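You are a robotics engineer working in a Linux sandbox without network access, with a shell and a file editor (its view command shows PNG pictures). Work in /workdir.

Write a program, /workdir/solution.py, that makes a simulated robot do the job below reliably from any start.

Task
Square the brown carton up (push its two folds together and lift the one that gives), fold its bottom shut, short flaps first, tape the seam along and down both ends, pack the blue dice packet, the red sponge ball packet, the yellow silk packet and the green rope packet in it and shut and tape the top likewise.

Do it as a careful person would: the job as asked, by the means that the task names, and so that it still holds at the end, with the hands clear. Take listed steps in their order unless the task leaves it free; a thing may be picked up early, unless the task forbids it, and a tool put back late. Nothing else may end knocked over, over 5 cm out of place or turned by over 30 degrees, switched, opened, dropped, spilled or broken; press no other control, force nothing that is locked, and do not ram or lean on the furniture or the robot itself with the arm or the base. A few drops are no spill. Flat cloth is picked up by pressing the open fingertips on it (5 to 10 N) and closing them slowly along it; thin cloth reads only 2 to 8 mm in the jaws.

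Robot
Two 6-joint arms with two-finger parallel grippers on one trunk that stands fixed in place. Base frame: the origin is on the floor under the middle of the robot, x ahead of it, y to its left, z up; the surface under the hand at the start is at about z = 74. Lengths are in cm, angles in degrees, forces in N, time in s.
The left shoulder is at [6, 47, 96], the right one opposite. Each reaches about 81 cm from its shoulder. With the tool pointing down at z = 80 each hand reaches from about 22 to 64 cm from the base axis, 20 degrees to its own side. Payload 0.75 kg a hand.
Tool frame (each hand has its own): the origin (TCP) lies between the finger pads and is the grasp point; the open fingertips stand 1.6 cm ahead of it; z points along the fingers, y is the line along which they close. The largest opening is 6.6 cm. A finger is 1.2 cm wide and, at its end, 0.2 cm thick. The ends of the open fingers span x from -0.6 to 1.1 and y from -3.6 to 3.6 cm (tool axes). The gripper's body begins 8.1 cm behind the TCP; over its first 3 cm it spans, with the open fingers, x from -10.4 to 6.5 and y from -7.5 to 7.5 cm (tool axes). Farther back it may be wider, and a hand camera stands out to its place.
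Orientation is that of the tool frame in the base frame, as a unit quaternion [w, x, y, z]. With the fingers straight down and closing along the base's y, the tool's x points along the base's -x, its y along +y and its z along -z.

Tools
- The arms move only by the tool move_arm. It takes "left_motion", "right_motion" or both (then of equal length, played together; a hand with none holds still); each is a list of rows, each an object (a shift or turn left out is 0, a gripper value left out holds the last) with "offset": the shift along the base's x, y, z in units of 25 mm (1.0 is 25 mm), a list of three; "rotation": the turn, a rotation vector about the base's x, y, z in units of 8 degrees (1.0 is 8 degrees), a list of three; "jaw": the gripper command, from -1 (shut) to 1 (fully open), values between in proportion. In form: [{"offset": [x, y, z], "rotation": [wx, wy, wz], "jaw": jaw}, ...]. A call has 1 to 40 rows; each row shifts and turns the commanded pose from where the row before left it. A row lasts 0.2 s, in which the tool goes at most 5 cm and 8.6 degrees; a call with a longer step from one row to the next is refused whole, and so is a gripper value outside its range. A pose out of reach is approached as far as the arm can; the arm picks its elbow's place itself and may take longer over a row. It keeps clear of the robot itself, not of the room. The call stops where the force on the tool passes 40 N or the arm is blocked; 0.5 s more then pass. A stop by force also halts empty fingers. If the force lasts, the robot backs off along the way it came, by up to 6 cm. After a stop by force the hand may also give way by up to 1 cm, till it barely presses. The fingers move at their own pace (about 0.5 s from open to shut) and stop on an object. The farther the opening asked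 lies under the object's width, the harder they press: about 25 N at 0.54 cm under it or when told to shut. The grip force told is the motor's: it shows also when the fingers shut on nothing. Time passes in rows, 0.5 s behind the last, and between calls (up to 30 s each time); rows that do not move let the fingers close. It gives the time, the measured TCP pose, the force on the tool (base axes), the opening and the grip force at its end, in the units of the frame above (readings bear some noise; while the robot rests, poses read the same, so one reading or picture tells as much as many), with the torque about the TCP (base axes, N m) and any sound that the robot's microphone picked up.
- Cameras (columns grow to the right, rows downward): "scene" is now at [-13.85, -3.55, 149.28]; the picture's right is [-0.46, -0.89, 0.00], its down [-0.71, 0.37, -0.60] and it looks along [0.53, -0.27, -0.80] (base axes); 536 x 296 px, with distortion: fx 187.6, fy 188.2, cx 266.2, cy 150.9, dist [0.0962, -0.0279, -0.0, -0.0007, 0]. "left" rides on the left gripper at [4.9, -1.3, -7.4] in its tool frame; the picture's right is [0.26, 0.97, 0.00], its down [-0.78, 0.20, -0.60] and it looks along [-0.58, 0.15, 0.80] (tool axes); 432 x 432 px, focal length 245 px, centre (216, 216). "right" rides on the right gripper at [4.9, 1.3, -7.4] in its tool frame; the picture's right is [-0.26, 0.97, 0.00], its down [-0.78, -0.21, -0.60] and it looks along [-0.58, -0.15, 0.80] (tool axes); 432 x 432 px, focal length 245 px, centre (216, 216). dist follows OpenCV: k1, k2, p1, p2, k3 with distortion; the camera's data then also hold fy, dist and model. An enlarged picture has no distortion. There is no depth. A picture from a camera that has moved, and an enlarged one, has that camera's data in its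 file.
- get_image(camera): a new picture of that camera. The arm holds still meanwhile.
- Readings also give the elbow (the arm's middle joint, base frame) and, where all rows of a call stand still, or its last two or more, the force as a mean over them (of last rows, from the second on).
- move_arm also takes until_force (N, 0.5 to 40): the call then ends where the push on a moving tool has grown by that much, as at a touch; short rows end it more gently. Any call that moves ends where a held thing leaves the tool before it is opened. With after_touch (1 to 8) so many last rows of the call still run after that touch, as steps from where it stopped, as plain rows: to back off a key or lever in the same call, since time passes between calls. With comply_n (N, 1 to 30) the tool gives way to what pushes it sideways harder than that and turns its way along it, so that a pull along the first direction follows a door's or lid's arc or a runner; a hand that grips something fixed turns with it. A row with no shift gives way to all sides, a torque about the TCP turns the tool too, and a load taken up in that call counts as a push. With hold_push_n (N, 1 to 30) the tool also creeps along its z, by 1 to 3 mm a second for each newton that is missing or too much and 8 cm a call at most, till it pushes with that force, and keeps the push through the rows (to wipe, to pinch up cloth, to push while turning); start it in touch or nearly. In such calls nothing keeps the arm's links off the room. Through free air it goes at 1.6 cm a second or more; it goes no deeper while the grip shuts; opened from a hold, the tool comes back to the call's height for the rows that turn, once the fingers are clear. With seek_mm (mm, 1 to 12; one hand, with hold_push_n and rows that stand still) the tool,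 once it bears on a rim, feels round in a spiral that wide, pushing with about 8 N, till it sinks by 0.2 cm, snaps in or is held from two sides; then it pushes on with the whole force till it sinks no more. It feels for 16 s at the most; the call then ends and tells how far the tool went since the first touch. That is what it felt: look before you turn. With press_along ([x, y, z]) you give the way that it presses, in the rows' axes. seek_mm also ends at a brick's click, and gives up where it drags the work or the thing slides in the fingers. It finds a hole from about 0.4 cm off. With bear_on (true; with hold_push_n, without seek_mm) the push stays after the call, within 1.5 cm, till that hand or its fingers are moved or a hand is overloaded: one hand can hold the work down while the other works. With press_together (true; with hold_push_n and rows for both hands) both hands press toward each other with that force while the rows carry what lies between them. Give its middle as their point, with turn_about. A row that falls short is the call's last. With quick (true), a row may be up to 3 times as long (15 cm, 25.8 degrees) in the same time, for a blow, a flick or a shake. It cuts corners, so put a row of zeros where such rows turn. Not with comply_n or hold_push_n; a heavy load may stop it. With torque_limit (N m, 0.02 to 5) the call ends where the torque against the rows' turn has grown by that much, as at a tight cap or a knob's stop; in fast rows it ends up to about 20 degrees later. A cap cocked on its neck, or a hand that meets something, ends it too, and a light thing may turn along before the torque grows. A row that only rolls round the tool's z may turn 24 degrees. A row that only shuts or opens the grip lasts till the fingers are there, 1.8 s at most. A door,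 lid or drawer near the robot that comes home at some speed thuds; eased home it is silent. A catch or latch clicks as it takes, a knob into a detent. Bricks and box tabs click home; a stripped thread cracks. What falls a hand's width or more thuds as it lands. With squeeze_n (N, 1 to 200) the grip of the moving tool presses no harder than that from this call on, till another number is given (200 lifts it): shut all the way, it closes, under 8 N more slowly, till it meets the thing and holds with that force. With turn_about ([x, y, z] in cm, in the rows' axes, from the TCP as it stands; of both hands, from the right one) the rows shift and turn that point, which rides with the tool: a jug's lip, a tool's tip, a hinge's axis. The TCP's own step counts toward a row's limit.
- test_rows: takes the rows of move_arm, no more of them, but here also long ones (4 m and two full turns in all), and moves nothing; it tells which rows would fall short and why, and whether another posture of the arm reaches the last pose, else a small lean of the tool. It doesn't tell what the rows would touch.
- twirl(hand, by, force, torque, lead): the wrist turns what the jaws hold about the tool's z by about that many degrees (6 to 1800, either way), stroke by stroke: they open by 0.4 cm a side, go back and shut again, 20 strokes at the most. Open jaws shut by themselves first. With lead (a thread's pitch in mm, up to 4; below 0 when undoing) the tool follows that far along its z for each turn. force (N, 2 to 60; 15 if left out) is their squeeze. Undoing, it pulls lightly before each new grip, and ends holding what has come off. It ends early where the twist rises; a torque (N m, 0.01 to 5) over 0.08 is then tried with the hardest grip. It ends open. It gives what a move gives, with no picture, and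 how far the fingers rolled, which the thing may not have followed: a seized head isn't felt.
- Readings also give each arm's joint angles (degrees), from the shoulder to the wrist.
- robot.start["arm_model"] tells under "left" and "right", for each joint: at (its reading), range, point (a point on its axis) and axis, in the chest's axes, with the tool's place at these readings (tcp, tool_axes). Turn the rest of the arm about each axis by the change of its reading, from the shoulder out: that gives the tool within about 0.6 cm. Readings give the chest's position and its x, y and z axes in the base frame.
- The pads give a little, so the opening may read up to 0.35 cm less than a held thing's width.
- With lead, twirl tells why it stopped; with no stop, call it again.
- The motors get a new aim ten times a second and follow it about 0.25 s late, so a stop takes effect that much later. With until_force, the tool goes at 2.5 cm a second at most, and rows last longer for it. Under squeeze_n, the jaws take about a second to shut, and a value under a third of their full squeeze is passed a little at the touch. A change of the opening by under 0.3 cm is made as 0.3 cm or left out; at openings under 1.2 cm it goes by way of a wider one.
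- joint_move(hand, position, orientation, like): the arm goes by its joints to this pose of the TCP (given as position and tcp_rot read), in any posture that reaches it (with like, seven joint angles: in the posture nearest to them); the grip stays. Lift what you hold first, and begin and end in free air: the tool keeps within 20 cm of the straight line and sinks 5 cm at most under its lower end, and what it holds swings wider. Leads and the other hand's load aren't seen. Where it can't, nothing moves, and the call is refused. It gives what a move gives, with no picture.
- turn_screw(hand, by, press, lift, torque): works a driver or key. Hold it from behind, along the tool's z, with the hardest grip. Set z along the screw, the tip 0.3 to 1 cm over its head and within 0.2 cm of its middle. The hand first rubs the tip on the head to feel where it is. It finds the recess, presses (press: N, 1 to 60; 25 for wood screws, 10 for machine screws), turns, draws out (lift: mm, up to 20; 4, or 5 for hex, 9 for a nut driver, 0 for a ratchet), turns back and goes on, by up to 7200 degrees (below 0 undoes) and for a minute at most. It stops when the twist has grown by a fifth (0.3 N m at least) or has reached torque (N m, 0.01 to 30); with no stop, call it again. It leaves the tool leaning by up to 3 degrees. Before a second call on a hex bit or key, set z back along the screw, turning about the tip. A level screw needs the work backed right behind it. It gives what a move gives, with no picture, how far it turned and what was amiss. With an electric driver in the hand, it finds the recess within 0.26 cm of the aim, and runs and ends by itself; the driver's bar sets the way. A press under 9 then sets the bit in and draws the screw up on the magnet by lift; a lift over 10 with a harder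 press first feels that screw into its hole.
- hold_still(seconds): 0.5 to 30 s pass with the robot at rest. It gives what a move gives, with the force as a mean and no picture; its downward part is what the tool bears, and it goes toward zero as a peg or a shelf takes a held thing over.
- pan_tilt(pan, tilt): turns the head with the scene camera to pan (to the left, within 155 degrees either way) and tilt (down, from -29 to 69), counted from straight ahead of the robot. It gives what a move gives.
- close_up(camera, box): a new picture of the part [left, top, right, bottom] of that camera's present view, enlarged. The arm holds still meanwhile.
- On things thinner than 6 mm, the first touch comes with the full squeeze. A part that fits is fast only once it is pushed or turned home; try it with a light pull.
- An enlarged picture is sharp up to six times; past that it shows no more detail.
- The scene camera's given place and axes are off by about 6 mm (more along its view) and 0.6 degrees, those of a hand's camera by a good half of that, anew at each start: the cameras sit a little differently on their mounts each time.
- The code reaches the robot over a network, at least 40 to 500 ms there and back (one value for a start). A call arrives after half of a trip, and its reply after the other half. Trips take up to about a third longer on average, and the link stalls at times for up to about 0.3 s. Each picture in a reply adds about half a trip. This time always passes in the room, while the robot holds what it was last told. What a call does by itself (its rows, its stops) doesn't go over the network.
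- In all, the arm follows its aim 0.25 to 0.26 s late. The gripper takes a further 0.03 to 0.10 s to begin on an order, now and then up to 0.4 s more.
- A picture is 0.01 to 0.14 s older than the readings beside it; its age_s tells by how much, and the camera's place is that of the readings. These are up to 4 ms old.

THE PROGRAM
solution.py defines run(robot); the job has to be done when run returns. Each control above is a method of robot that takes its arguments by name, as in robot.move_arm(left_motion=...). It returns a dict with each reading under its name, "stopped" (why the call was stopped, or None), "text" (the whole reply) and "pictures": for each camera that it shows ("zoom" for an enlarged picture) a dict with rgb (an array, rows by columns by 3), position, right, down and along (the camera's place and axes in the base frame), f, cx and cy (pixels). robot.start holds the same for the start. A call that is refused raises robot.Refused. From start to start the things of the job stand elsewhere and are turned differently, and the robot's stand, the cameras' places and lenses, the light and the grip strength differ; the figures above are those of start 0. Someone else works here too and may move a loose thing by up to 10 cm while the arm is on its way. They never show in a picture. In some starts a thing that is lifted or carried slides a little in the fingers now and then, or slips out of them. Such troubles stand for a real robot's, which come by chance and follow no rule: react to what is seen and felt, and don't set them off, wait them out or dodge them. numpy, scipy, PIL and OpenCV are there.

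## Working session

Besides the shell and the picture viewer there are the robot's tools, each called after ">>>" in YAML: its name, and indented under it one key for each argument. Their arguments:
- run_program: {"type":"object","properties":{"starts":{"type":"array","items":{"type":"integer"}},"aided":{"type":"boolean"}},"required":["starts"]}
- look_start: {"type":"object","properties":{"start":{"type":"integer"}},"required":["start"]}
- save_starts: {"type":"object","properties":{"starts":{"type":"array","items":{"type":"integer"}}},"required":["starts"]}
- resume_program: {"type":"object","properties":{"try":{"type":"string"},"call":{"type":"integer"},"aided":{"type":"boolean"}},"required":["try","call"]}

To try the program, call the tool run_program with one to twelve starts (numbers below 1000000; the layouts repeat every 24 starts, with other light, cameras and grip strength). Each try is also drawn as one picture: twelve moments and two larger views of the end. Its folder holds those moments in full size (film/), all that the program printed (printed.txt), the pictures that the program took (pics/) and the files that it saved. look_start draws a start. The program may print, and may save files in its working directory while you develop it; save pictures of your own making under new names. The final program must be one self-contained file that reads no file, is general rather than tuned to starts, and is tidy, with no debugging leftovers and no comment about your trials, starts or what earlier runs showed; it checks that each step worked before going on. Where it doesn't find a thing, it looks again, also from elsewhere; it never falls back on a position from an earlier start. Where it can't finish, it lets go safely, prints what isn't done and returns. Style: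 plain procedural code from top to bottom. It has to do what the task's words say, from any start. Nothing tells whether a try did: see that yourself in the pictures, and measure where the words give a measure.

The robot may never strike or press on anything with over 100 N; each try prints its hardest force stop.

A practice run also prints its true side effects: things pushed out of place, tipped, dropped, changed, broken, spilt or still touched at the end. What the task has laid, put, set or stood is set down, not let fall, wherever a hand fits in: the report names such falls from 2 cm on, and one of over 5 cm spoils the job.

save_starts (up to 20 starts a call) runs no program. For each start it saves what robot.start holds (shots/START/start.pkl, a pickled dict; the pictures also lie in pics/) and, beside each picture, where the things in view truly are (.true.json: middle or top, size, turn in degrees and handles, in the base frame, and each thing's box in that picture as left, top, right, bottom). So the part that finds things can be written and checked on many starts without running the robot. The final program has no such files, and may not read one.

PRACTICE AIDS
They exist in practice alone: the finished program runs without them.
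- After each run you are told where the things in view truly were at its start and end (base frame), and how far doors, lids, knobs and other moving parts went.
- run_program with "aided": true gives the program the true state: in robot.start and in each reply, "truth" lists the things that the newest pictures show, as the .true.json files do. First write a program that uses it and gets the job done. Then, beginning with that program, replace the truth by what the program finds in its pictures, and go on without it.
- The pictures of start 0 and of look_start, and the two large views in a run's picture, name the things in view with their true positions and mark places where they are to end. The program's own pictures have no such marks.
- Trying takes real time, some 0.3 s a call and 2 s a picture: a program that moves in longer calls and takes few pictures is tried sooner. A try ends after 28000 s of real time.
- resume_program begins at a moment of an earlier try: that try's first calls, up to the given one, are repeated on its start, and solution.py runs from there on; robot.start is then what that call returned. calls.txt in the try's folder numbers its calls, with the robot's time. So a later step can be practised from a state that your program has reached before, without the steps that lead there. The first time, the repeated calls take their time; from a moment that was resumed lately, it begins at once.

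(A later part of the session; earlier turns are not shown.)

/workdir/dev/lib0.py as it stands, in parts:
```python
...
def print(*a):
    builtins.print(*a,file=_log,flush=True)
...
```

>>> run_program:
  starts: [2000,2001,2002,2003,2004,2005,2006,2007,2008,2009,2010,2011]

```text
start 2000: the program ran to its end; ended at 2022 s after 1129 calls; force stops 0; side effects: none; picture: runs/177_start2000/film.png
truly, at the start (base frame, cm): brown carton middle [38.7, -12.8, 74.2], turned -72.0 degrees; blue dice packet middle [30.6, 15.1, 76.0], turned -94.0 degrees; brown carton inside top [34.4, -14.2, 81.8], turned -72.0 degrees; red sponge ball packet middle [37.7, 19.8, 76.5], turned -99.0 degrees; yellow silk packet middle [43.7, 14.0, 75.8], turned -95.0 degrees; green rope packet middle [50.3, 17.2, 76.3], turned -100.0 degrees; brown carton left bottom flap middle [29.5, -12.1, 74.8], turned to 0.0 degrees (shut 90.0, open 0.0); brown carton front bottom flap middle [30.2, -15.5, 74.2], turned to 0.0 degrees (shut 90.0, open 0.0); brown carton left wall middle [37.6, -9.5, 74.8], turned to 2.0 degrees (shut 90.0, open 0.0); stock tray middle [40.3, 16.4, 74.6], turned -97.0 degrees; brown carton back bottom flap middle [34.8, -29.8, 75.1], turned to 0.0 degrees (shut 90.0, open 0.0); brown carton left top flap middle [45.7, -6.9, 74.8], turned to 0.0 degrees (shut 90.0, open 0.0); brown carton back wall middle [43.3, -27.1, 75.1], turned to 178.0 degrees (shut 90.0, open 0.0); brown carton front top flap middle [47.1, -10.1, 74.2], turned to 0.0 degrees (shut 90.0, open 0.0); brown carton back top flap middle [51.7, -24.3, 75.1], turned to 0.0 degrees (shut 90.0, open 0.0)
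truly, at the end (base frame, cm): brown carton middle [39.1, -23.8, 79.2], turned 168.0 degrees; green rope packet middle [35.1, -18.6, 76.4], turned 167.0 degrees; red tape gun middle [48.2, -49.6, 76.9], turned 11.0 degrees; brown carton front top flap middle [39.9, -20.1, 84.3], turned to 90.3 degrees (shut 90.0, open 0.0); brown carton right top flap middle [33.4, -14.7, 83.9], turned to 90.0 degrees (shut 90.0, open 0.0); red t-shirt middle [59.4, 42.6, 79.0], its own corners (two of the hem, then the upper outer ends) [[55.1, 32.8, 74.6], [56.9, 36.0, 74.5], [63.4, 33.0, 77.4], [61.9, 33.0, 74.8]], the middle of its top edge [61.6, 48.4, 82.3], 12% lying open; brown carton left top flap middle [47.7, -17.9, 83.9], turned to 90.0 degrees (shut 90.0, open 0.0); washing basket middle [60.0, 43.0, 78.2], turned 180.0 degrees; brown carton right wall middle [29.6, -14.0, 79.2], turned to 88.6 degrees (shut 90.0, open 0.0); brown carton back top flap middle [41.2, -12.5, 84.3], turned to 90.3 degrees (shut 90.0, open 0.0)
truly, parts that move: brown carton left bottom flap turns from 90 (shut) to 0 (open) degrees: 0 at the start, 0 to 170.4 on the way, 89.7 at the end; brown carton front bottom flap turns from 90 (shut) to 0 (open) degrees: 0 at the start, -1.8 to 90.8 on the way, 90 at the end; brown carton left wall turns from 90 (shut) to 0 (open) degrees: 2 at the start, 2 to 135 on the way, 88.6 at the end; brown carton back bottom flap turns from 90 (shut) to 0 (open) degrees: 0 at the start, -8.9 to 90.7 on the way, 90 at the end; brown carton left top flap turns from 90 (shut) to 0 (open) degrees: 0 at the start, 0 to 146.5 on the way, 90 at the end; brown carton back wall turns from 90 (shut) to 0 (open) degrees: 178 at the start, 45 to 178 on the way, 91.4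 at the end; brown carton front top flap turns from 90 (shut) to 0 (open) degrees: 0 at the start, -60.9 to 90.4 on the way, 90.3 at the end; brown carton back top flap turns from 90 (shut) to 0 (open) degrees: 0 at the start, -60.3 to 90.4 on the way, 90.3 at the end

start 2001: the program ran to its end; ended at 2268 s after 1145 calls; force stops 1, the hardest at 40 N; side effects: none; picture: runs/177_start2001/film.png
truly, at the start (base frame, cm): brown carton middle [48.0, -22.0, 74.2], turned -90.0 degrees; blue dice packet middle [61.9, 8.3, 76.0], turned 106.0 degrees; brown carton inside top [43.5, -22.0, 81.8], turned -90.0 degrees; red sponge ball packet middle [56.8, 1.5, 76.5], turned 101.0 degrees; yellow silk packet middle [49.2, 4.8, 75.8], turned 105.0 degrees; green rope packet middle [44.1, -0.5, 76.3], turned 100.0 degrees; brown carton back bottom flap middle [39.1, -37.0, 75.1], turned to 0.0 degrees (shut 90.0, open 0.0); stock tray middle [53.2, 3.7, 74.6], turned 103.0 degrees; brown carton front bottom flap middle [39.1, -22.0, 74.2], turned to 0.0 degrees (shut 90.0, open 0.0); brown carton left bottom flap middle [39.5, -18.5, 74.8], turned to 0.0 degrees (shut 90.0, open 0.0); brown carton back wall middle [48.0, -37.0, 75.1], turned to 178.0 degrees (shut 90.0, open 0.0); brown carton left wall middle [48.0, -18.5, 74.8], turned to 2.0 degrees (shut 90.0, open 0.0); brown carton back top flap middle [56.9, -37.0, 75.1], turned to 0.0 degrees (shut 90.0, open 0.0); brown carton front top flap middle [56.9, -22.0, 74.2], turned to 0.0 degrees (shut 90.0, open 0.0); brown carton left top flap middle [56.5, -18.5, 74.8], turned to 0.0 degrees (shut 90.0, open 0.0)
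truly, at the end (base frame, cm): brown carton middle [41.0, -28.5, 79.2], turned 170.0 degrees; blue dice packet middle [48.1, -24.2, 76.1], turned 171.0 degrees; brown carton front top flap middle [41.6, -24.7, 84.3], turned to 89.9 degrees (shut 90.0, open 0.0); brown carton right top flap middle [34.9, -19.6, 83.9], turned to 90.0 degrees (shut 90.0, open 0.0); brown carton right wall middle [31.1, -19.0, 79.2], turned to 88.6 degrees (shut 90.0, open 0.0); brown carton back top flap middle [42.6, -17.0, 84.3], turned to 90.3 degrees (shut 90.0, open 0.0); red tape gun middle [56.3, -58.4, 76.9], turned 8.0 degrees
truly, parts that move: brown carton back bottom flap turns from 90 (shut) to 0 (open) degrees: 0 at the start, -2.3 to 90.9 on the way, 90 at the end; brown carton front bottom flap turns from 90 (shut) to 0 (open) degrees: 0 at the start, -2 to 91.1 on the way, 90 at the end; brown carton left bottom flap turns from 90 (shut) to 0 (open) degrees: 0 at the start, 0 to 172 on the way, 89.7 at the end; brown carton back wall turns from 90 (shut) to 0 (open) degrees: 178 at the start, 45 to 178 on the way, 91.4 at the end; brown carton left wall turns from 90 (shut) to 0 (open) degrees: 2 at the start, 2 to 135 on the way, 88.6 at the end; brown carton back top flap turns from 90 (shut) to 0 (open) degrees: 0 at the start, -64.4 to 90.4 on the way, 90.3 at the end; brown carton front top flap turns from 90 (shut) to 0 (open) degrees: 0 at the start, -60.4 to 90.5 on the way, 89.9 at the end; brown carton left top flap turns from 90 (shut) to 0 (open) degrees: 0 at the start, 0 to 146.6 on the way, 90.1 at the end

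start 2002: the program ran to its end; ended at 2004 s after 1172 calls; force stops 1, the hardest at 40 N; side effects: none; picture: runs/177_start2002/film.png
truly, at the start (base frame, cm): brown carton middle [47.6, -25.3, 74.2], turned -85.0 degrees; blue dice packet middle [46.0, 5.7, 76.0], turned -91.0 degrees; brown carton inside top [43.1, -25.7, 81.8], turned -85.0 degrees; red sponge ball packet middle [52.9, 10.8, 76.5], turned -96.0 degrees; yellow silk packet middle [59.1, 5.4, 75.8], turned -92.0 degrees; green rope packet middle [65.6, 9.0, 76.3], turned -97.0 degrees; brown carton left bottom flap middle [38.8, -22.5, 74.8], turned to 0.0 degrees (shut 90.0, open 0.0); brown carton front bottom flap middle [38.7, -26.0, 74.2], turned to 0.0 degrees (shut 90.0, open 0.0); brown carton left wall middle [47.3, -21.8, 74.8], turned to 2.0 degrees (shut 90.0, open 0.0); brown carton back bottom flap middle [39.9, -40.9, 75.1], turned to 0.0 degrees (shut 90.0, open 0.0); brown carton back wall middle [48.8, -40.2, 75.1], turned to 178.0 degrees (shut 90.0, open 0.0); brown carton left top flap middle [55.8, -21.1, 74.8], turned to 0.0 degrees (shut 90.0, open 0.0); stock tray middle [55.7, 7.6, 74.6], turned -94.0 degrees; brown carton front top flap middle [56.4, -24.6, 74.2], turned to 0.0 degrees (shut 90.0, open 0.0); brown carton back top flap middle [57.6, -39.5, 75.1], turned to 0.0 degrees (shut 90.0, open 0.0)
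truly, at the end (base frame, cm): brown carton middle [44.6, -23.6, 79.2], turned 166.0 degrees; green rope packet middle [40.2, -18.3, 76.4], turned 169.0 degrees; brown carton front top flap middle [45.5, -19.9, 84.3], turned to 90.1 degrees (shut 90.0, open 0.0); brown carton right top flap middle [39.2, -14.3, 83.9], turned to 90.0 degrees (shut 90.0, open 0.0); red tape gun middle [59.1, -58.3, 76.9], turned -7.0 degrees
truly, parts that move: brown carton left bottom flap turns from 90 (shut) to 0 (open) degrees: 0 at the start, 0 to 169.8 on the way, 89.7 at the end; brown carton front bottom flap turns from 90 (shut) to 0 (open) degrees: 0 at the start, -3.4 to 90.6 on the way, 90 at the end; brown carton left wall turns from 90 (shut) to 0 (open) degrees: 2 at the start, 2 to 135 on the way, 89.1 at the end; brown carton back bottom flap turns from 90 (shut) to 0 (open) degrees: 0 at the start, -7.7 to 90.7 on the way, 90 at the end; brown carton back wall turns from 90 (shut) to 0 (open) degrees: 178 at the start, 45 to 178 on the way, 90.9 at the end; brown carton left top flap turns from 90 (shut) to 0 (open) degrees: 0 at the start, 0 to 146.5 on the way, 90.1 at the end; brown carton front top flap turns from 90 (shut) to 0 (open) degrees: 0 at the start, -53 to 90.3 on the way, 90.1 at the end; brown carton back top flap turns from 90 (shut) to 0 (open) degrees: 0 at the start, -59.4 to 90.3 on the way, 90.3 at the end

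start 2003: the program ran to its end; ended at 1983 s after 1149 calls; force stops 0; side effects: none; picture: runs/177_start2003/film.png
truly, at the start (base frame, cm): brown carton middle [44.5, -8.9, 74.2], turned -76.0 degrees; blue dice packet middle [61.8, 18.2, 76.0], turned 80.0 degrees; brown carton inside top [40.1, -10.0, 81.8], turned -76.0 degrees; red sponge ball packet middle [54.2, 14.4, 76.5], turned 75.0 degrees; yellow silk packet middle [49.0, 20.8, 75.8], turned 79.0 degrees; green rope packet middle [42.0, 18.3, 76.3], turned 74.0 degrees; stock tray middle [52.0, 18.0, 74.6], turned 77.0 degrees; brown carton left bottom flap middle [35.4, -7.6, 74.8], turned to 0.0 degrees (shut 90.0, open 0.0); brown carton front bottom flap middle [35.8, -11.1, 74.2], turned to 0.0 degrees (shut 90.0, open 0.0); brown carton back bottom flap middle [39.5, -25.7, 75.1], turned to 0.0 degrees (shut 90.0, open 0.0); brown carton left wall middle [43.6, -5.5, 74.8], turned to 2.0 degrees (shut 90.0, open 0.0); brown carton back wall middle [48.2, -23.5, 75.1], turned to 178.0 degrees (shut 90.0, open 0.0); brown carton left top flap middle [51.8, -3.4, 74.8], turned to 0.0 degrees (shut 90.0, open 0.0); brown carton front top flap middle [53.1, -6.7, 74.2], turned to 0.0 degrees (shut 90.0, open 0.0); brown carton back top flap middle [56.8, -21.3, 75.1], turned to 0.0 degrees (shut 90.0, open 0.0)
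truly, at the end (base frame, cm): brown carton middle [39.1, -23.7, 79.2], turned 168.0 degrees; blue dice packet middle [45.1, -20.7, 76.1], turned 168.0 degrees; brown carton inside top [40.7, -16.2, 74.8], turned 168.0 degrees; brown carton front top flap middle [39.9, -20.0, 84.3], turned to 89.9 degrees (shut 90.0, open 0.0); brown carton right top flap middle [33.3, -14.5, 83.9], turned to 90.0 degrees (shut 90.0, open 0.0); red tape gun middle [54.7, -42.7, 76.9], turned 22.0 degrees; brown carton left top flap middle [47.7, -17.8, 83.9], turned to 90.1 degrees (shut 90.0, open 0.0); brown carton right wall middle [29.6, -13.8, 79.2], turned to 88.5 degrees (shut 90.0, open 0.0); brown carton front bottom flap middle [39.9, -20.0, 74.2], turned to 90.0 degrees (shut 90.0, open 0.0); brown carton back top flap middle [41.1, -12.3, 84.3], turned to 90.3 degrees (shut 90.0, open 0.0)
truly, parts that move: brown carton left bottom flap turns from 90 (shut) to 0 (open) degrees: 0 at the start, 0 to 166.2 on the way, 89.7 at the end; brown carton front bottom flap turns from 90 (shut) to 0 (open) degrees: 0 at the start, -1.9 to 90.7 on the way, 90 at the end; brown carton back bottom flap turns from 90 (shut) to 0 (open) degrees: 0 at the start, -2.8 to 90.6 on the way, 90 at the end; brown carton left wall turns from 90 (shut) to 0 (open) degrees: 2 at the start, 2 to 135 on the way, 88.5 at the end; brown carton back wall turns from 90 (shut) to 0 (open) degrees: 178 at the start, 45 to 178 on the way, 91.5 at the end; brown carton left top flap turns from 90 (shut) to 0 (open) degrees: 0 at the start, 0 to 146.5 on the way, 90.1 at the end; brown carton front top flap turns from 90 (shut) to 0 (open) degrees: 0 at the start, -62.8 to 90.4 on the way, 89.9 at the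 end; brown carton back top flap turns from 90 (shut) to 0 (open) degrees: 0 at the start, -58.3 to 90.3 on the way, 90.3 at the end

start 2004: the program ran to its end; ended at 2418 s after 1338 calls; force stops 0; side effects: none; picture: runs/177_start2004/film.png
truly, at the start (base frame, cm): blue dice packet middle [40.1, 4.6, 76.0], turned -84.0 degrees; brown carton inside top [47.4, -20.3, 81.8], turned -102.0 degrees; red sponge ball packet middle [46.3, 10.5, 76.5], turned -89.0 degrees; yellow silk packet middle [53.2, 5.8, 75.8], turned -85.0 degrees; green rope packet middle [59.1, 10.1, 76.3], turned -90.0 degrees; stock tray middle [49.5, 7.6, 74.6], turned -87.0 degrees; brown carton left bottom flap middle [44.1, -16.0, 74.8], turned to 0.0 degrees (shut 90.0, open 0.0); brown carton front bottom flap middle [43.0, -19.3, 74.2], turned to 0.0 degrees (shut 90.0, open 0.0); brown carton back bottom flap middle [40.0, -34.0, 75.1], turned to 0.0 degrees (shut 90.0, open 0.0); brown carton left wall middle [52.4, -17.7, 74.8], turned to 2.0 degrees (shut 90.0, open 0.0); brown carton back wall middle [48.7, -35.8, 75.1], turned to 178.0 degrees (shut 90.0, open 0.0); brown carton left top flap middle [60.8, -19.5, 74.8], turned to 0.0 degrees (shut 90.0, open 0.0); brown carton front top flap middle [60.4, -23.0, 74.2], turned to 0.0 degrees (shut 90.0, open 0.0)
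truly, at the end (base frame, cm): brown carton middle [39.2, -24.3, 79.2], turned 172.0 degrees; brown carton inside top [40.2, -16.6, 74.8], turned 172.0 degrees; green rope packet middle [34.4, -19.6, 76.4], turned 173.0 degrees; brown carton front top flap middle [39.7, -20.5, 84.3], turned to 89.9 degrees (shut 90.0, open 0.0); brown carton right top flap middle [33.2, -15.8, 83.9], turned to 90.0 degrees (shut 90.0, open 0.0); red tape gun middle [54.5, -57.9, 76.9], turned 1.0 degrees; brown carton right wall middle [29.4, -15.2, 79.2], turned to 92.1 degrees (shut 90.0, open 0.0); brown carton front bottom flap middle [39.7, -20.5, 74.2], turned to 90.0 degrees (shut 90.0, open 0.0); brown carton back top flap middle [41.3, -12.9, 84.3], turned to 90.3 degrees (shut 90.0, open 0.0)
truly, parts that move: brown carton left bottom flap turns from 90 (shut) to 0 (open) degrees: 0 at the start, 0 to 169.6 on the way, 89.7 at the end; brown carton front bottom flap turns from 90 (shut) to 0 (open) degrees: 0 at the start, -2 to 90.4 on the way, 90 at the end; brown carton back bottom flap turns from 90 (shut) to 0 (open) degrees: 0 at the start, -5.3 to 90.5 on the way, 90 at the end; brown carton left wall turns from 90 (shut) to 0 (open) degrees: 2 at the start, 2 to 135 on the way, 92.1 at the end; brown carton back wall turns from 90 (shut) to 0 (open) degrees: 178 at the start, 45 to 178 on the way, 87.9 at the end; brown carton left top flap turns from 90 (shut) to 0 (open) degrees: 0 at the start, 0 to 146.5 on the way, 90 at the end; brown carton front top flap turns from 90 (shut) to 0 (open) degrees: 0 at the start, -60 to 90.3 on the way, 89.9 at the end; brown carton back top flap turns from 90 (shut) to 0 (open) degrees: 0 at the start, -52.8 to 90.3 on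 the way, 90.3 at the end

start 2005: the program ran to its end; ended at 2174 s after 1232 calls; force stops 0; side effects: none; picture: runs/177_start2005/film.png
truly, at the start (base frame, cm): blue dice packet middle [47.8, 17.9, 76.0], turned 108.0 degrees; brown carton inside top [35.6, -13.6, 81.8], turned -116.0 degrees; red sponge ball packet middle [42.9, 11.0, 76.5], turned 103.0 degrees; yellow silk packet middle [35.2, 14.1, 75.8], turned 107.0 degrees; green rope packet middle [30.2, 8.7, 76.3], turned 102.0 degrees; brown carton back bottom flap middle [25.0, -25.1, 75.1], turned to 0.0 degrees (shut 90.0, open 0.0); brown carton front bottom flap middle [31.6, -11.6, 74.2], turned to 0.0 degrees (shut 90.0, open 0.0); brown carton left bottom flap middle [33.5, -8.6, 74.8], turned to 0.0 degrees (shut 90.0, open 0.0); brown carton back wall middle [33.0, -29.0, 75.1], turned to 178.0 degrees (shut 90.0, open 0.0); brown carton left wall middle [41.1, -12.4, 74.8], turned to 2.0 degrees (shut 90.0, open 0.0); stock tray middle [39.2, 13.1, 74.6], turned 105.0 degrees; brown carton back top flap middle [40.9, -32.9, 75.1], turned to 0.0 degrees (shut 90.0, open 0.0); brown carton left top flap middle [48.7, -16.1, 74.8], turned to 0.0 degrees (shut 90.0, open 0.0); brown carton front top flap middle [47.5, -19.5, 74.2], turned to 0.0 degrees (shut 90.0, open 0.0); red tape gun middle [48.1, -45.7, 76.9], turned 9.0 degrees
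truly, at the end (base frame, cm): brown carton middle [39.0, -23.4, 79.2], turned 167.0 degrees; blue dice packet middle [45.0, -20.5, 76.1], turned 167.0 degrees; red tape gun middle [48.1, -45.6, 76.9], turned 6.0 degrees; brown carton front top flap middle [39.9, -19.7, 84.3], turned to 90.3 degrees (shut 90.0, open 0.0); red t-shirt middle [59.4, 42.7, 79.0], its own corners (two of the hem, then the upper outer ends) [[55.1, 32.8, 74.6], [56.9, 36.0, 74.5], [63.4, 33.0, 77.4], [61.9, 33.0, 74.8]], the middle of its top edge [61.6, 48.5, 82.3], 12% lying open; brown carton right top flap middle [33.5, -14.2, 83.9], turned to 90.0 degrees (shut 90.0, open 0.0); washing basket middle [60.0, 43.0, 78.2], turned -180.0 degrees; brown carton left top flap middle [47.8, -17.6, 83.9], turned to 90.0 degrees (shut 90.0, open 0.0); brown carton right wall middle [29.7, -13.3, 79.2], turned to 89.0 degrees (shut 90.0, open 0.0); brown carton back top flap middle [41.4, -12.1, 84.3], turned to 90.3 degrees (shut 90.0, open 0.0)
truly, parts that move: brown carton back bottom flap turns from 90 (shut) to 0 (open) degrees: 0 at the start, -6.7 to 91.1 on the way, 90 at the end; brown carton front bottom flap turns from 90 (shut) to 0 (open) degrees: 0 at the start, -2 to 91.1 on the way, 90 at the end; brown carton left bottom flap turns from 90 (shut) to 0 (open) degrees: 0 at the start, 0 to 171.1 on the way, 89.7 at the end; brown carton back wall turns from 90 (shut) to 0 (open) degrees: 178 at the start, 45 to 178 on the way, 91 at the end; brown carton left wall turns from 90 (shut) to 0 (open) degrees: 2 at the start, 2 to 135 on the way, 89 at the end; brown carton back top flap turns from 90 (shut) to 0 (open) degrees: 0 at the start, -55.8 to 90.4 on the way, 90.3 at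 the end; brown carton left top flap turns from 90 (shut) to 0 (open) degrees: 0 at the start, 0 to 146.6 on the way, 90 at the end; brown carton front top flap turns from 90 (shut) to 0 (open) degrees: 0 at the start, -59.3 to 90.5 on the way, 90.3 at the end

start 2006: the program ran to its end; ended at 2020 s after 1187 calls; force stops 0; side effects: none; picture: runs/177_start2006/film.png
truly, at the start (base frame, cm): brown carton middle [41.2, -15.7, 74.2], turned -105.0 degrees; blue dice packet middle [42.2, 15.7, 76.0], turned -102.0 degrees; brown carton inside top [36.9, -14.6, 81.8], turned -105.0 degrees; red sponge ball packet middle [49.9, 19.4, 76.5], turned -107.0 degrees; yellow silk packet middle [55.0, 12.8, 75.8], turned -103.0 degrees; green rope packet middle [62.0, 15.1, 76.3], turned -108.0 degrees; stock tray middle [52.0, 15.7, 74.6], turned -105.0 degrees; brown carton left bottom flap middle [33.9, -10.2, 74.8], turned to 0.0 degrees (shut 90.0, open 0.0); brown carton front bottom flap middle [32.6, -13.5, 74.2], turned to 0.0 degrees (shut 90.0, open 0.0); brown carton left wall middle [42.1, -12.3, 74.8], turned to 2.0 degrees (shut 90.0, open 0.0); brown carton back bottom flap middle [28.8, -28.0, 75.1], turned to 0.0 degrees (shut 90.0, open 0.0); brown carton back wall middle [37.4, -30.2, 75.1], turned to 178.0 degrees (shut 90.0, open 0.0); brown carton left top flap middle [50.3, -14.5, 74.8], turned to 0.0 degrees (shut 90.0, open 0.0); brown carton front top flap middle [49.8, -18.0, 74.2], turned to 0.0 degrees (shut 90.0, open 0.0); brown carton back top flap middle [46.0, -32.5, 75.1], turned to 0.0 degrees (shut 90.0, open 0.0); red t-shirt middle [64.4, 42.6, 79.0], its own corners (two of the hem, then the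 upper outer ends) [[60.1, 32.8, 74.6], [61.9, 36.0, 74.5], [68.4, 33.0, 77.4], [66.9, 33.0, 74.8]], the middle of its top edge [66.6, 48.4, 82.3], 12% lying open
truly, at the end (base frame, cm): brown carton middle [37.8, -23.3, 79.2], turned 168.0 degrees; brown carton inside top [39.4, -15.8, 74.8], turned 168.0 degrees; green rope packet middle [33.8, -18.3, 76.4], turned 169.0 degrees; brown carton front top flap middle [38.6, -19.6, 84.3], turned to 89.9 degrees (shut 90.0, open 0.0); red tape gun middle [54.6, -48.1, 76.9], turned 16.0 degrees; brown carton right top flap middle [32.0, -14.2, 83.9], turned to 90.0 degrees (shut 90.0, open 0.0); brown carton left top flap middle [46.4, -17.4, 83.9], turned to 90.1 degrees (shut 90.0, open 0.0)
truly, parts that move: brown carton left bottom flap turns from 90 (shut) to 0 (open) degrees: 0 at the start, 0 to 169.8 on the way, 89.7 at the end; brown carton front bottom flap turns from 90 (shut) to 0 (open) degrees: 0 at the start, -1.9 to 90.9 on the way, 90 at the end; brown carton left wall turns from 90 (shut) to 0 (open) degrees: 2 at the start, 2 to 135 on the way, 89 at the end; brown carton back bottom flap turns from 90 (shut) to 0 (open) degrees: 0 at the start, -1.7 to 90.9 on the way, 90 at the end; brown carton back wall turns from 90 (shut) to 0 (open) degrees: 178 at the start, 45 to 178 on the way, 91 at the end; brown carton left top flap turns from 90 (shut) to 0 (open) degrees: 0 at the start, 0 to 146.5 on the way, 90.1 at the end; brown carton front top flap turns from 90 (shut) to 0 (open) degrees: 0 at the start, -58.4 to 90.4 on the way, 89.9 at the end; brown carton back top flap turns from 90 (shut) to 0 (open) degrees: 0 at the start, -53 to 90.4 on the way, 90.3 at the end

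start 2007: the program ran to its end; ended at 2081 s after 1181 calls; force stops 2, the hardest at 40 N; side effects: none; picture: runs/177_start2007/film.png
truly, at the start (base frame, cm): brown carton middle [39.2, -14.5, 74.2], turned 16.0 degrees; blue dice packet middle [34.6, 15.5, 76.0], turned -94.0 degrees; brown carton inside top [40.4, -18.8, 81.8], turned 16.0 degrees; red sponge ball packet middle [41.8, 20.2, 76.5], turned -99.0 degrees; yellow silk packet middle [47.7, 14.4, 75.8], turned -95.0 degrees; green rope packet middle [54.3, 17.6, 76.3], turned -100.0 degrees; brown carton left wall middle [35.8, -15.4, 74.8], turned to 2.0 degrees (shut 90.0, open 0.0); brown carton left top flap middle [33.5, -7.2, 74.8], turned to 0.0 degrees (shut 90.0, open 0.0); brown carton left bottom flap middle [38.0, -23.6, 74.8], turned to 0.0 degrees (shut 90.0, open 0.0); brown carton front top flap middle [36.8, -5.9, 74.2], turned to 0.0 degrees (shut 90.0, open 0.0); brown carton front bottom flap middle [41.5, -23.0, 74.2], turned to 0.0 degrees (shut 90.0, open 0.0); brown carton back wall middle [53.6, -10.5, 75.1], turned to 178.0 degrees (shut 90.0, open 0.0); brown carton back top flap middle [51.2, -1.9, 75.1], turned to 0.0 degrees (shut 90.0, open 0.0); brown carton back bottom flap middle [56.0, -19.0, 75.1], turned to 0.0 degrees (shut 90.0, open 0.0); stock tray middle [44.4, 16.8, 74.6], turned -97.0 degrees; red tape gun middle [48.3, -48.2, 76.9], turned 16.0 degrees
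truly, at the end (base frame, cm): brown carton middle [37.8, -24.0, 79.2], turned 167.0 degrees; brown carton inside top [39.5, -16.5, 74.8], turned 167.0 degrees; green rope packet middle [33.9, -18.7, 76.4], turned 167.0 degrees; red tape gun middle [48.3, -47.9, 76.9], turned 15.0 degrees; brown carton front top flap middle [38.7, -20.3, 84.3], turned to 90.1 degrees (shut 90.0, open 0.0); brown carton right top flap middle [32.3, -14.8, 83.9], turned to 90.0 degrees (shut 90.0, open 0.0); brown carton left top flap middle [46.6, -18.2, 83.9], turned to 90.1 degrees (shut 90.0, open 0.0); brown carton right wall middle [28.5, -13.9, 79.2], turned to 89.0 degrees (shut 90.0, open 0.0); brown carton back top flap middle [40.2, -12.7, 84.3], turned to 90.3 degrees (shut 90.0, open 0.0)
truly, parts that move: brown carton left wall turns from 90 (shut) to 0 (open) degrees: 2 at the start, 2 to 135 on the way, 89 at the end; brown carton left top flap turns from 90 (shut) to 0 (open) degrees: 0 at the start, 0 to 146.4 on the way, 90.1 at the end; brown carton left bottom flap turns from 90 (shut) to 0 (open) degrees: 0 at the start, 0 to 171.9 on the way, 89.7 at the end; brown carton front top flap turns from 90 (shut) to 0 (open) degrees: 0 at the start, -58.1 to 90.4 on the way, 90.1 at the end; brown carton front bottom flap turns from 90 (shut) to 0 (open) degrees: 0 at the start, -2 to 91.1 on the way, 90 at the end; brown carton back wall turns from 90 (shut) to 0 (open) degrees: 178 at the start, 45 to 178 on the way, 91 at the end; brown carton back top flap turns from 90 (shut) to 0 (open) degrees: 0 at the start, -53.8 to 90.4 on the way, 90.3 at the end; brown carton back bottom flap turns from 90 (shut) to 0 (open) degrees: 0 at the start, -11.5 to 91.1 on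 the way, 90 at the end

start 2008: the program ran to its end; ended at 2053 s after 1183 calls; force stops 0; side effects: none; picture: runs/177_start2008/film.png
truly, at the start (base frame, cm): brown carton middle [45.5, -17.3, 74.2], turned -57.0 degrees; blue dice packet middle [35.0, 7.6, 76.0], turned -84.0 degrees; brown carton inside top [41.8, -19.7, 81.8], turned -57.0 degrees; red sponge ball packet middle [41.2, 13.4, 76.5], turned -89.0 degrees; yellow silk packet middle [48.0, 8.7, 75.8], turned -85.0 degrees; green rope packet middle [54.0, 13.0, 76.3], turned -90.0 degrees; brown carton left bottom flap middle [36.5, -18.9, 74.8], turned to 0.0 degrees (shut 90.0, open 0.0); brown carton front bottom flap middle [38.1, -22.1, 74.2], turned to 0.0 degrees (shut 90.0, open 0.0); brown carton left wall middle [43.6, -14.3, 74.8], turned to 2.0 degrees (shut 90.0, open 0.0); brown carton left top flap middle [50.7, -9.7, 74.8], turned to 0.0 degrees (shut 90.0, open 0.0); brown carton back bottom flap middle [46.3, -34.7, 75.1], turned to 0.0 degrees (shut 90.0, open 0.0); brown carton front top flap middle [53.0, -12.4, 74.2], turned to 0.0 degrees (shut 90.0, open 0.0); brown carton back wall middle [53.7, -29.8, 75.1], turned to 178.0 degrees (shut 90.0, open 0.0); stock tray middle [44.3, 10.5, 74.6], turned -87.0 degrees; brown carton back top flap middle [61.2, -25.0, 75.1], turned to 0.0 degrees (shut 90.0, open 0.0); red tape gun middle [51.9, -51.3, 76.9], turned 10.0 degrees
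truly, at the end (base frame, cm): brown carton middle [38.2, -24.0, 79.2], turned 170.0 degrees; green rope packet middle [34.0, -18.9, 76.4], turned 170.0 degrees; brown carton front top flap middle [38.9, -20.3, 84.3], turned to 90.1 degrees (shut 90.0, open 0.0); red tape gun middle [52.0, -51.0, 76.9], turned 9.0 degrees; brown carton right top flap middle [32.5, -15.4, 83.9], turned to 90.0 degrees (shut 90.0, open 0.0); brown carton left top flap middle [47.1, -17.6, 83.9], turned to 90.0 degrees (shut 90.0, open 0.0); brown carton right wall middle [28.8, -14.7, 79.2], turned to 92.1 degrees (shut 90.0, open 0.0); brown carton back top flap middle [40.7, -12.8, 84.3], turned to 90.3 degrees (shut 90.0, open 0.0)
truly, parts that move: brown carton left bottom flap turns from 90 (shut) to 0 (open) degrees: 0 at the start, 0 to 168.1 on the way, 89.7 at the end; brown carton front bottom flap turns from 90 (shut) to 0 (open) degrees: 0 at the start, -2.3 to 90.4 on the way, 90 at the end; brown carton left wall turns from 90 (shut) to 0 (open) degrees: 2 at the start, 2 to 135 on the way, 92.1 at the end; brown carton left top flap turns from 90 (shut) to 0 (open) degrees: 0 at the start, 0 to 146.5 on the way, 90 at the end; brown carton back bottom flap turns from 90 (shut) to 0 (open) degrees: 0 at the start, -3.6 to 90.4 on the way, 90 at the end; brown carton front top flap turns from 90 (shut) to 0 (open) degrees: 0 at the start, -58.6 to 90.3 on the way, 90.1 at the end; brown carton back wall turns from 90 (shut) to 0 (open) degrees: 178 at the start, 45 to 178 on the way, 87.9 at the end; brown carton back top flap turns from 90 (shut) to 0 (open) degrees: 0 at the start, -52.8 to 90.4 on the way, 90.3 at the end

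start 2009: the program ran to its end; ended at 2325 s after 1286 calls; force stops 0; side effects: none; picture: runs/177_start2009/film.png
truly, at the start (base frame, cm): brown carton middle [37.8, -18.2, 74.2], turned -62.0 degrees; blue dice packet middle [51.8, 14.4, 76.0], turned 105.0 degrees; brown carton inside top [33.9, -20.3, 81.8], turned -62.0 degrees; red sponge ball packet middle [46.5, 7.7, 76.5], turned 100.0 degrees; yellow silk packet middle [39.0, 11.2, 75.8], turned 104.0 degrees; green rope packet middle [33.8, 6.0, 76.3], turned 99.0 degrees; brown carton left bottom flap middle [28.7, -19.2, 74.8], turned to 0.0 degrees (shut 90.0, open 0.0); brown carton front bottom flap middle [30.0, -22.4, 74.2], turned to 0.0 degrees (shut 90.0, open 0.0); brown carton left wall middle [36.2, -15.1, 74.8], turned to 2.0 degrees (shut 90.0, open 0.0); brown carton back bottom flap middle [37.2, -35.6, 75.1], turned to 0.0 degrees (shut 90.0, open 0.0); brown carton back wall middle [45.0, -31.4, 75.1], turned to 178.0 degrees (shut 90.0, open 0.0); brown carton left top flap middle [43.6, -11.1, 74.8], turned to 0.0 degrees (shut 90.0, open 0.0); stock tray middle [43.0, 10.0, 74.6], turned 102.0 degrees; brown carton front top flap middle [45.7, -14.0, 74.2], turned to 0.0 degrees (shut 90.0, open 0.0); brown carton back top flap middle [52.8, -27.2, 75.1], turned to 0.0 degrees (shut 90.0, open 0.0); red tape gun middle [48.3, -54.0, 76.9], turned 5.0 degrees
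truly, at the end (base frame, cm): brown carton middle [37.7, -23.2, 79.2], turned 167.0 degrees; blue dice packet middle [44.4, -20.4, 76.1], turned 168.0 degrees; red tape gun middle [48.6, -54.7, 76.9], turned -4.0 degrees; brown carton front top flap middle [38.5, -19.5, 84.3], turned to 89.9 degrees (shut 90.0, open 0.0); red t-shirt middle [59.4, 37.7, 79.0], its own corners (two of the hem, then the upper outer ends) [[55.1, 27.8, 74.6], [56.9, 31.0, 74.5], [63.4, 28.0, 77.4], [61.9, 28.0, 74.8]], the middle of its top edge [61.6, 43.5, 82.3], 12% lying open; brown carton right top flap middle [32.1, -14.0, 83.9], turned to 90.0 degrees (shut 90.0, open 0.0); brown carton left top flap middle [46.5, -17.5, 83.9], turned to 90.0 degrees (shut 90.0, open 0.0); washing basket middle [60.0, 38.0, 78.2], turned -180.0 degrees
truly, parts that move: brown carton left bottom flap turns from 90 (shut) to 0 (open) degrees: 0 at the start, 0 to 170.9 on the way, 89.7 at the end; brown carton front bottom flap turns from 90 (shut) to 0 (open) degrees: 0 at the start, -2.2 to 91 on the way, 90 at the end; brown carton left wall turns from 90 (shut) to 0 (open) degrees: 2 at the start, 2 to 135 on the way, 89.1 at the end; brown carton back bottom flap turns from 90 (shut) to 0 (open) degrees: 0 at the start, -4.5 to 91 on the way, 90 at the end; brown carton back wall turns from 90 (shut) to 0 (open) degrees: 178 at the start, 45 to 178 on the way, 90.9 at the end; brown carton left top flap turns from 90 (shut) to 0 (open) degrees: 0 at the start, 0 to 146.5 on the way, 90 at the end; brown carton front top flap turns from 90 (shut) to 0 (open) degrees: 0 at the start, -56.4 to 90.5 on the way, 89.9 at the end; brown carton back top flap turns from 90 (shut) to 0 (open) degrees: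 0 at the start, -57.1 to 90.4 on the way, 90.3 at the end

start 2010: the program ran to its end; ended at 2285 s after 1317 calls; force stops 0; side effects: none; picture: runs/177_start2010/film.png
truly, at the start (base frame, cm): blue dice packet middle [58.9, 25.4, 76.0], turned 105.0 degrees; brown carton inside top [39.6, -8.6, 81.8], turned -97.0 degrees; red sponge ball packet middle [53.7, 18.7, 76.5], turned 100.0 degrees; yellow silk packet middle [46.2, 22.2, 75.8], turned 104.0 degrees; green rope packet middle [41.0, 16.9, 76.3], turned 99.0 degrees; brown carton left bottom flap middle [36.0, -4.7, 74.8], turned to 0.0 degrees (shut 90.0, open 0.0); brown carton front bottom flap middle [35.2, -8.1, 74.2], turned to 0.0 degrees (shut 90.0, open 0.0); brown carton back bottom flap middle [33.4, -23.0, 75.1], turned to 0.0 degrees (shut 90.0, open 0.0); brown carton left wall middle [44.4, -5.7, 74.8], turned to 2.0 degrees (shut 90.0, open 0.0); brown carton back wall middle [42.3, -24.0, 75.1], turned to 178.0 degrees (shut 90.0, open 0.0); stock tray middle [50.1, 21.0, 74.6], turned 102.0 degrees; brown carton left top flap middle [52.9, -6.7, 74.8], turned to 0.0 degrees (shut 90.0, open 0.0); brown carton front top flap middle [52.8, -10.2, 74.2], turned to 0.0 degrees (shut 90.0, open 0.0); brown carton back top flap middle [51.1, -25.1, 75.1], turned to 0.0 degrees (shut 90.0, open 0.0)
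truly, at the end (base frame, cm): brown carton middle [40.1, -23.5, 79.2], turned 168.0 degrees; blue dice packet middle [47.0, -20.9, 76.1], turned 170.0 degrees; red tape gun middle [48.8, -44.5, 76.9], turned -2.0 degrees; brown carton front top flap middle [40.9, -19.7, 84.3], turned to 89.9 degrees (shut 90.0, open 0.0); brown carton right top flap middle [34.5, -14.3, 83.9], turned to 90.0 degrees (shut 90.0, open 0.0); red t-shirt middle [64.4, 47.7, 79.0], its own corners (two of the hem, then the upper outer ends) [[60.1, 37.8, 74.6], [61.9, 41.0, 74.5], [68.4, 38.0, 77.4], [66.9, 38.0, 74.8]], the middle of its top edge [66.6, 53.5, 82.3], 12% lying open
truly, parts that move: brown carton left bottom flap turns from 90 (shut) to 0 (open) degrees: 0 at the start, 0 to 163.3 on the way, 89.7 at the end; brown carton front bottom flap turns from 90 (shut) to 0 (open) degrees: 0 at the start, -3.7 to 90.5 on the way, 90 at the end; brown carton back bottom flap turns from 90 (shut) to 0 (open) degrees: 0 at the start, -5.5 to 90.6 on the way, 90 at the end; brown carton left wall turns from 90 (shut) to 0 (open) degrees: 2 at the start, 2 to 135 on the way, 89.2 at the end; brown carton back wall turns from 90 (shut) to 0 (open) degrees: 178 at the start, 45 to 178 on the way, 90.8 at the end; brown carton left top flap turns from 90 (shut) to 0 (open) degrees: 0 at the start, 0 to 146.5 on the way, 90 at the end; brown carton front top flap turns from 90 (shut) to 0 (open) degrees: 0 at the start, -54 to 90.4 on the way, 89.9 at the end; brown carton back top flap turns from 90 (shut) to 0 (open) degrees: 0 at the start, -52.6 to 90.4 on the way, 90.3 at the end

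start 2011: the program ran to its end; ended at 2599 s after 1307 calls; force stops 0; side effects: none; picture: runs/177_start2011/film.png
truly, at the start (base frame, cm): blue dice packet middle [39.4, 4.4, 76.0], turned 0.0 degrees; brown carton inside top [40.4, -22.9, 81.8], turned -111.0 degrees; red sponge ball packet middle [34.2, 11.1, 76.5], turned -5.0 degrees; yellow silk packet middle [39.5, 17.5, 75.8], turned -1.0 degrees; green rope packet middle [35.8, 23.8, 76.3], turned -6.0 degrees; brown carton left wall middle [45.8, -21.2, 74.8], turned to 2.0 degrees (shut 90.0, open 0.0); brown carton left bottom flap middle [37.9, -18.2, 74.8], turned to 0.0 degrees (shut 90.0, open 0.0); brown carton front bottom flap middle [36.3, -21.3, 74.2], turned to 0.0 degrees (shut 90.0, open 0.0); brown carton back wall middle [39.1, -38.5, 75.1], turned to 178.0 degrees (shut 90.0, open 0.0); brown carton left top flap middle [53.8, -24.3, 74.8], turned to 0.0 degrees (shut 90.0, open 0.0); brown carton front top flap middle [52.8, -27.7, 74.2], turned to 0.0 degrees (shut 90.0, open 0.0); brown carton back bottom flap middle [30.9, -35.3, 75.1], turned to 0.0 degrees (shut 90.0, open 0.0); brown carton back top flap middle [47.4, -41.7, 75.1], turned to 0.0 degrees (shut 90.0, open 0.0); stock tray middle [37.3, 14.0, 74.6], turned -3.0 degrees; red tape gun middle [51.3, -58.0, 76.9], turned 11.0 degrees; carton leaflet middle [79.9, -16.7, 87.3], turned -84.0 degrees
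truly, at the end (base frame, cm): brown carton middle [37.9, -23.2, 79.2], turned 168.0 degrees; blue dice packet middle [44.4, -20.4, 76.1], turned -13.0 degrees; brown carton front top flap middle [38.8, -19.5, 84.3], turned to 89.8 degrees (shut 90.0, open 0.0); red tape gun middle [51.3, -57.9, 76.9], turned 10.0 degrees; brown carton right top flap middle [32.3, -14.1, 83.9], turned to 90.0 degrees (shut 90.0, open 0.0); brown carton right wall middle [28.5, -13.3, 79.2], turned to 89.1 degrees (shut 90.0, open 0.0); brown carton back top flap middle [40.2, -11.9, 84.3], turned to 90.3 degrees (shut 90.0, open 0.0)
truly, parts that move: brown carton left wall turns from 90 (shut) to 0 (open) degrees: 2 at the start, 2 to 135 on the way, 89.1 at the end; brown carton left bottom flap turns from 90 (shut) to 0 (open) degrees: 0 at the start, 0 to 164.4 on the way, 89.7 at the end; brown carton front bottom flap turns from 90 (shut) to 0 (open) degrees: 0 at the start, -2.6 to 91.1 on the way, 90 at the end; brown carton back wall turns from 90 (shut) to 0 (open) degrees: 178 at the start, 45 to 178 on the way, 90.9 at the end; brown carton left top flap turns from 90 (shut) to 0 (open) degrees: 0 at the start, 0 to 146.5 on the way, 90 at the end; brown carton front top flap turns from 90 (shut) to 0 (open) degrees: 0 at the start, -60.5 to 90.5 on the way, 89.8 at the end; brown carton back bottom flap turns from 90 (shut) to 0 (open) degrees: 0 at the start, -1.7 to 91.2 on the way, 90 at the end; brown carton back top flap turns from 90 (shut) to 0 (open) degrees: 0 at the start, -54.8 to 90.4 on the way, 90.3 at the end
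```

```bash
cd /workdir; cp solution.py dev/final_b.py; for d in runs/177_start*; do echo "$d: $(cat $d/printed.txt | head -3)"; done; cat dev/ends.py; ls runs/177_start2000 runs/177_start2000/film; python3 dev/ends.py 177 11
```

```text
runs/177_start2000: 
runs/177_start2001: 
runs/177_start2002: 
runs/177_start2003: 
runs/177_start2004: 
runs/177_start2005: 
runs/177_start2006: 
runs/177_start2007: 
runs/177_start2008: 
runs/177_start2009: 
runs/177_start2010: 
runs/177_start2011: 
import sys,cv2,numpy as np,glob,os
# last zoom picture of each try that shows the box
ims=[]
for d in sorted(glob.glob(f'/workdir/runs/{sys.argv[1]}_start*')):
    f=sorted(glob.glob(d+'/film/*.png'))
    im=cv2.imread(f[int(sys.argv[2])]); h,w=im.shape[:2]
    c=im[int(h*0.22):int(h*0.82),int(w*0.18):int(w*0.82)]; c=cv2.resize(c,(480,252),interpolation=cv2.INTER_CUBIC)
    c=np.clip(c*1.35,0,255).astype(np.uint8)
    cv2.putText(c,os.path.basename(d),(5,18),0,0.6,(0,255,255),2); ims.append(c)
while len(ims)%3: ims.append(np.zeros_like(ims[0]))
cv2.imwrite('/workdir/view/a.png',np.vstack([np.hstack(ims[i:i+3]) for i in range(0,len(ims),3)]))
runs/177_start2000:
calls.txt
film
film.png
pics
printed.txt
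solution.py

runs/177_start2000/film:
00_0s.png
01_51s.png
02_103s.png
03_167s.png
04_305s.png
05_511s.png
06_708s.png
07_921s.png
08_1133s.png
09_1394s.png
10_1713s.png
11_2022s.png
```

View /workdir/view/a.png

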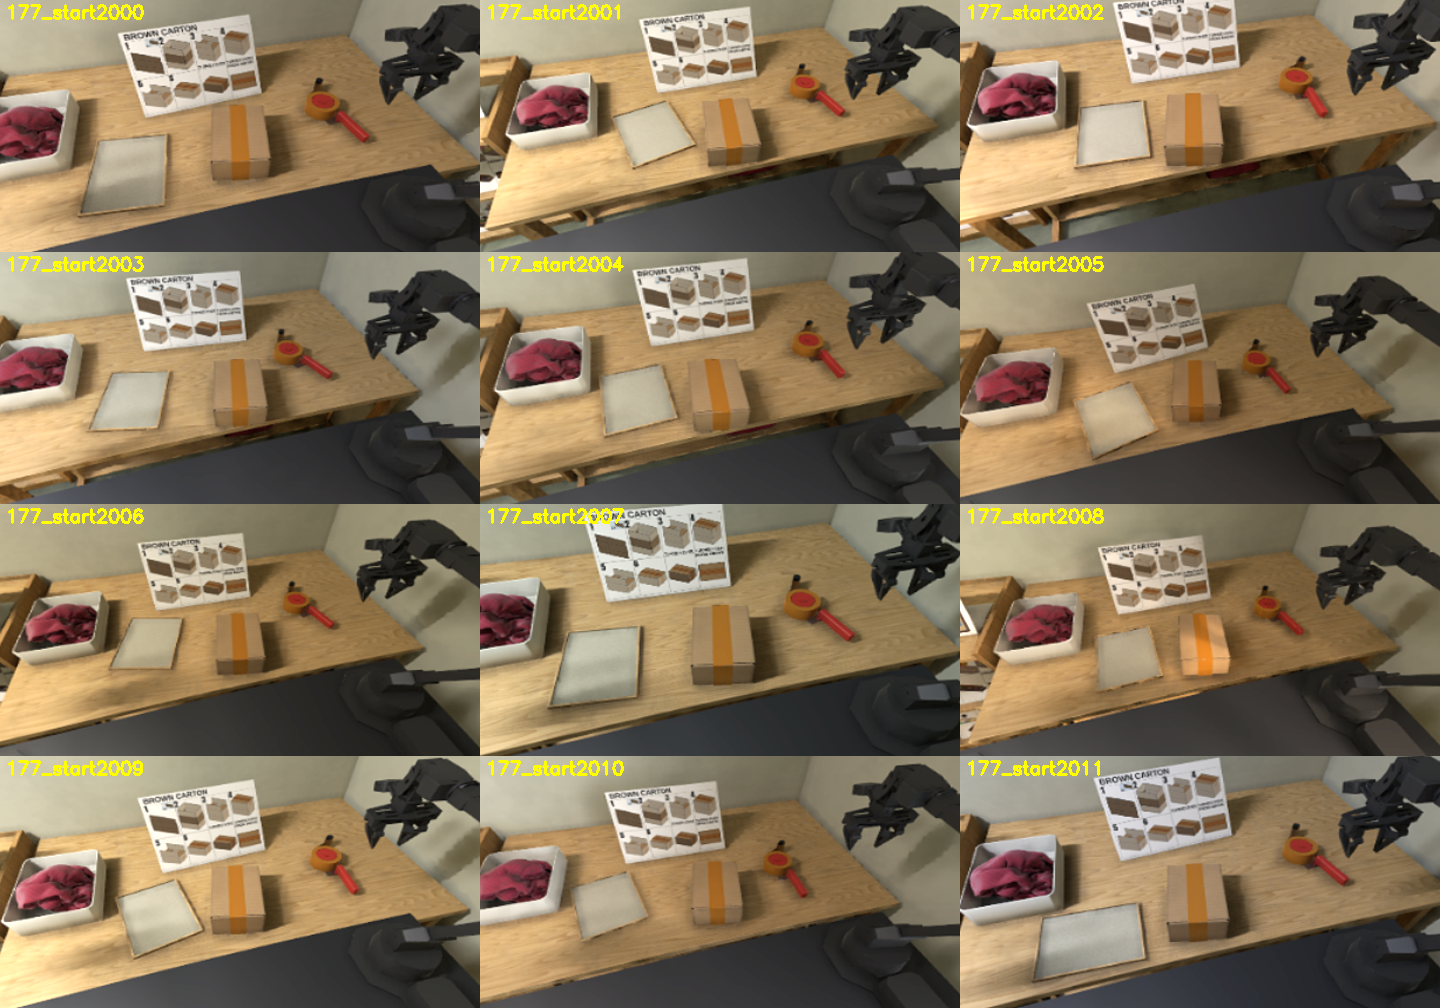

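```bash
cd /workdir && python3 - <<'P'
import cv2,glob
im=cv2.imread('runs/177_start2004/film.png'); print(im.shape)
P
ls runs/177_start2004/pics | grep png | wc -l; ls runs/177_start2004/pics | grep png | tail -30 | tr '\n' ' '; cat src/70_tape.py | sed -n '/^def tape_seam/,$p'; grep -n "^def " src/70_tape.py
```

```text
(1000, 1280, 3)
194
808_right.png 810_zoom.png 811_zoom.png 814_left.png 818_left.png 835_zoom.png 836_zoom.png 837_zoom.png 839_right.png 843_right.png 848_right.png 852_right.png 863_right.png 865_zoom.png 866_zoom.png 883_zoom.png 884_zoom.png 886_left.png 890_left.png 907_zoom.png 908_zoom.png 909_zoom.png 912_right.png 916_right.png 921_right.png 926_right.png 936_right.png 938_zoom.png 958_zoom.png 980_zoom.png def tape_seam():
    """Tapes the flaps that the left hand holds down.

    The jaws can only press the roller on an end with the gun hanging, so each end gets a strip that starts there.
    """
    for end, seam in ((1, True), (1, False), (-1, False)):
        laid = slips = 0
        while 'left' in S['busy'] or not is_taped(end, seam):
            if laid == len(STRIPS):
                raise Trouble('the tape does not stick all the way')
            if slips == 9:
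                raise Trouble('the tape gun keeps slipping')
            if lay_strip(end, seam, *STRIPS[laid]):
                laid += 1
            else:
                slips += 1
    S['box']['taped'] = True
19:def gun_in_hand(swivel, slide=0.0, depth=0.0, twist=0.0):
26:def measure_gun():
48:def hanging(lined_up):
55:def gun_grip(place, yaw, tilt=5.0):
60:def holds_gun():
64:def mind_gun():
69:def carry_gun(goal, step=2, turn=5):
75:def lift_gun():
85:def swivel_gun():
95:def let_gun_go():
103:def put_gun_back(turned_over=False):
129:def pick_gun_up(place, yaw, face):
159:def drag_gun(place, yaw):
165:def tip_gun(place, yaw, face):
194:def tidy_gun():
212:def take_gun():
228:def roller():
233:def roller_at(place, lean, cant=0.0):
247:def roll_along(way, lean, cant=0.0, push=0.0, **options):
268:def bring_gun(aside):
287:def roll_up_end(aside, depth, torque, lean, cant):
303:def roll_along_seam(aside, lean, cant, push):
330:def lay_strip(end, seam, aside, depth, torque):
370:def shows_tape(cam, first, last, contrast=0.12):
380:def is_taped(end, seam):
396:def tape_seam():
```

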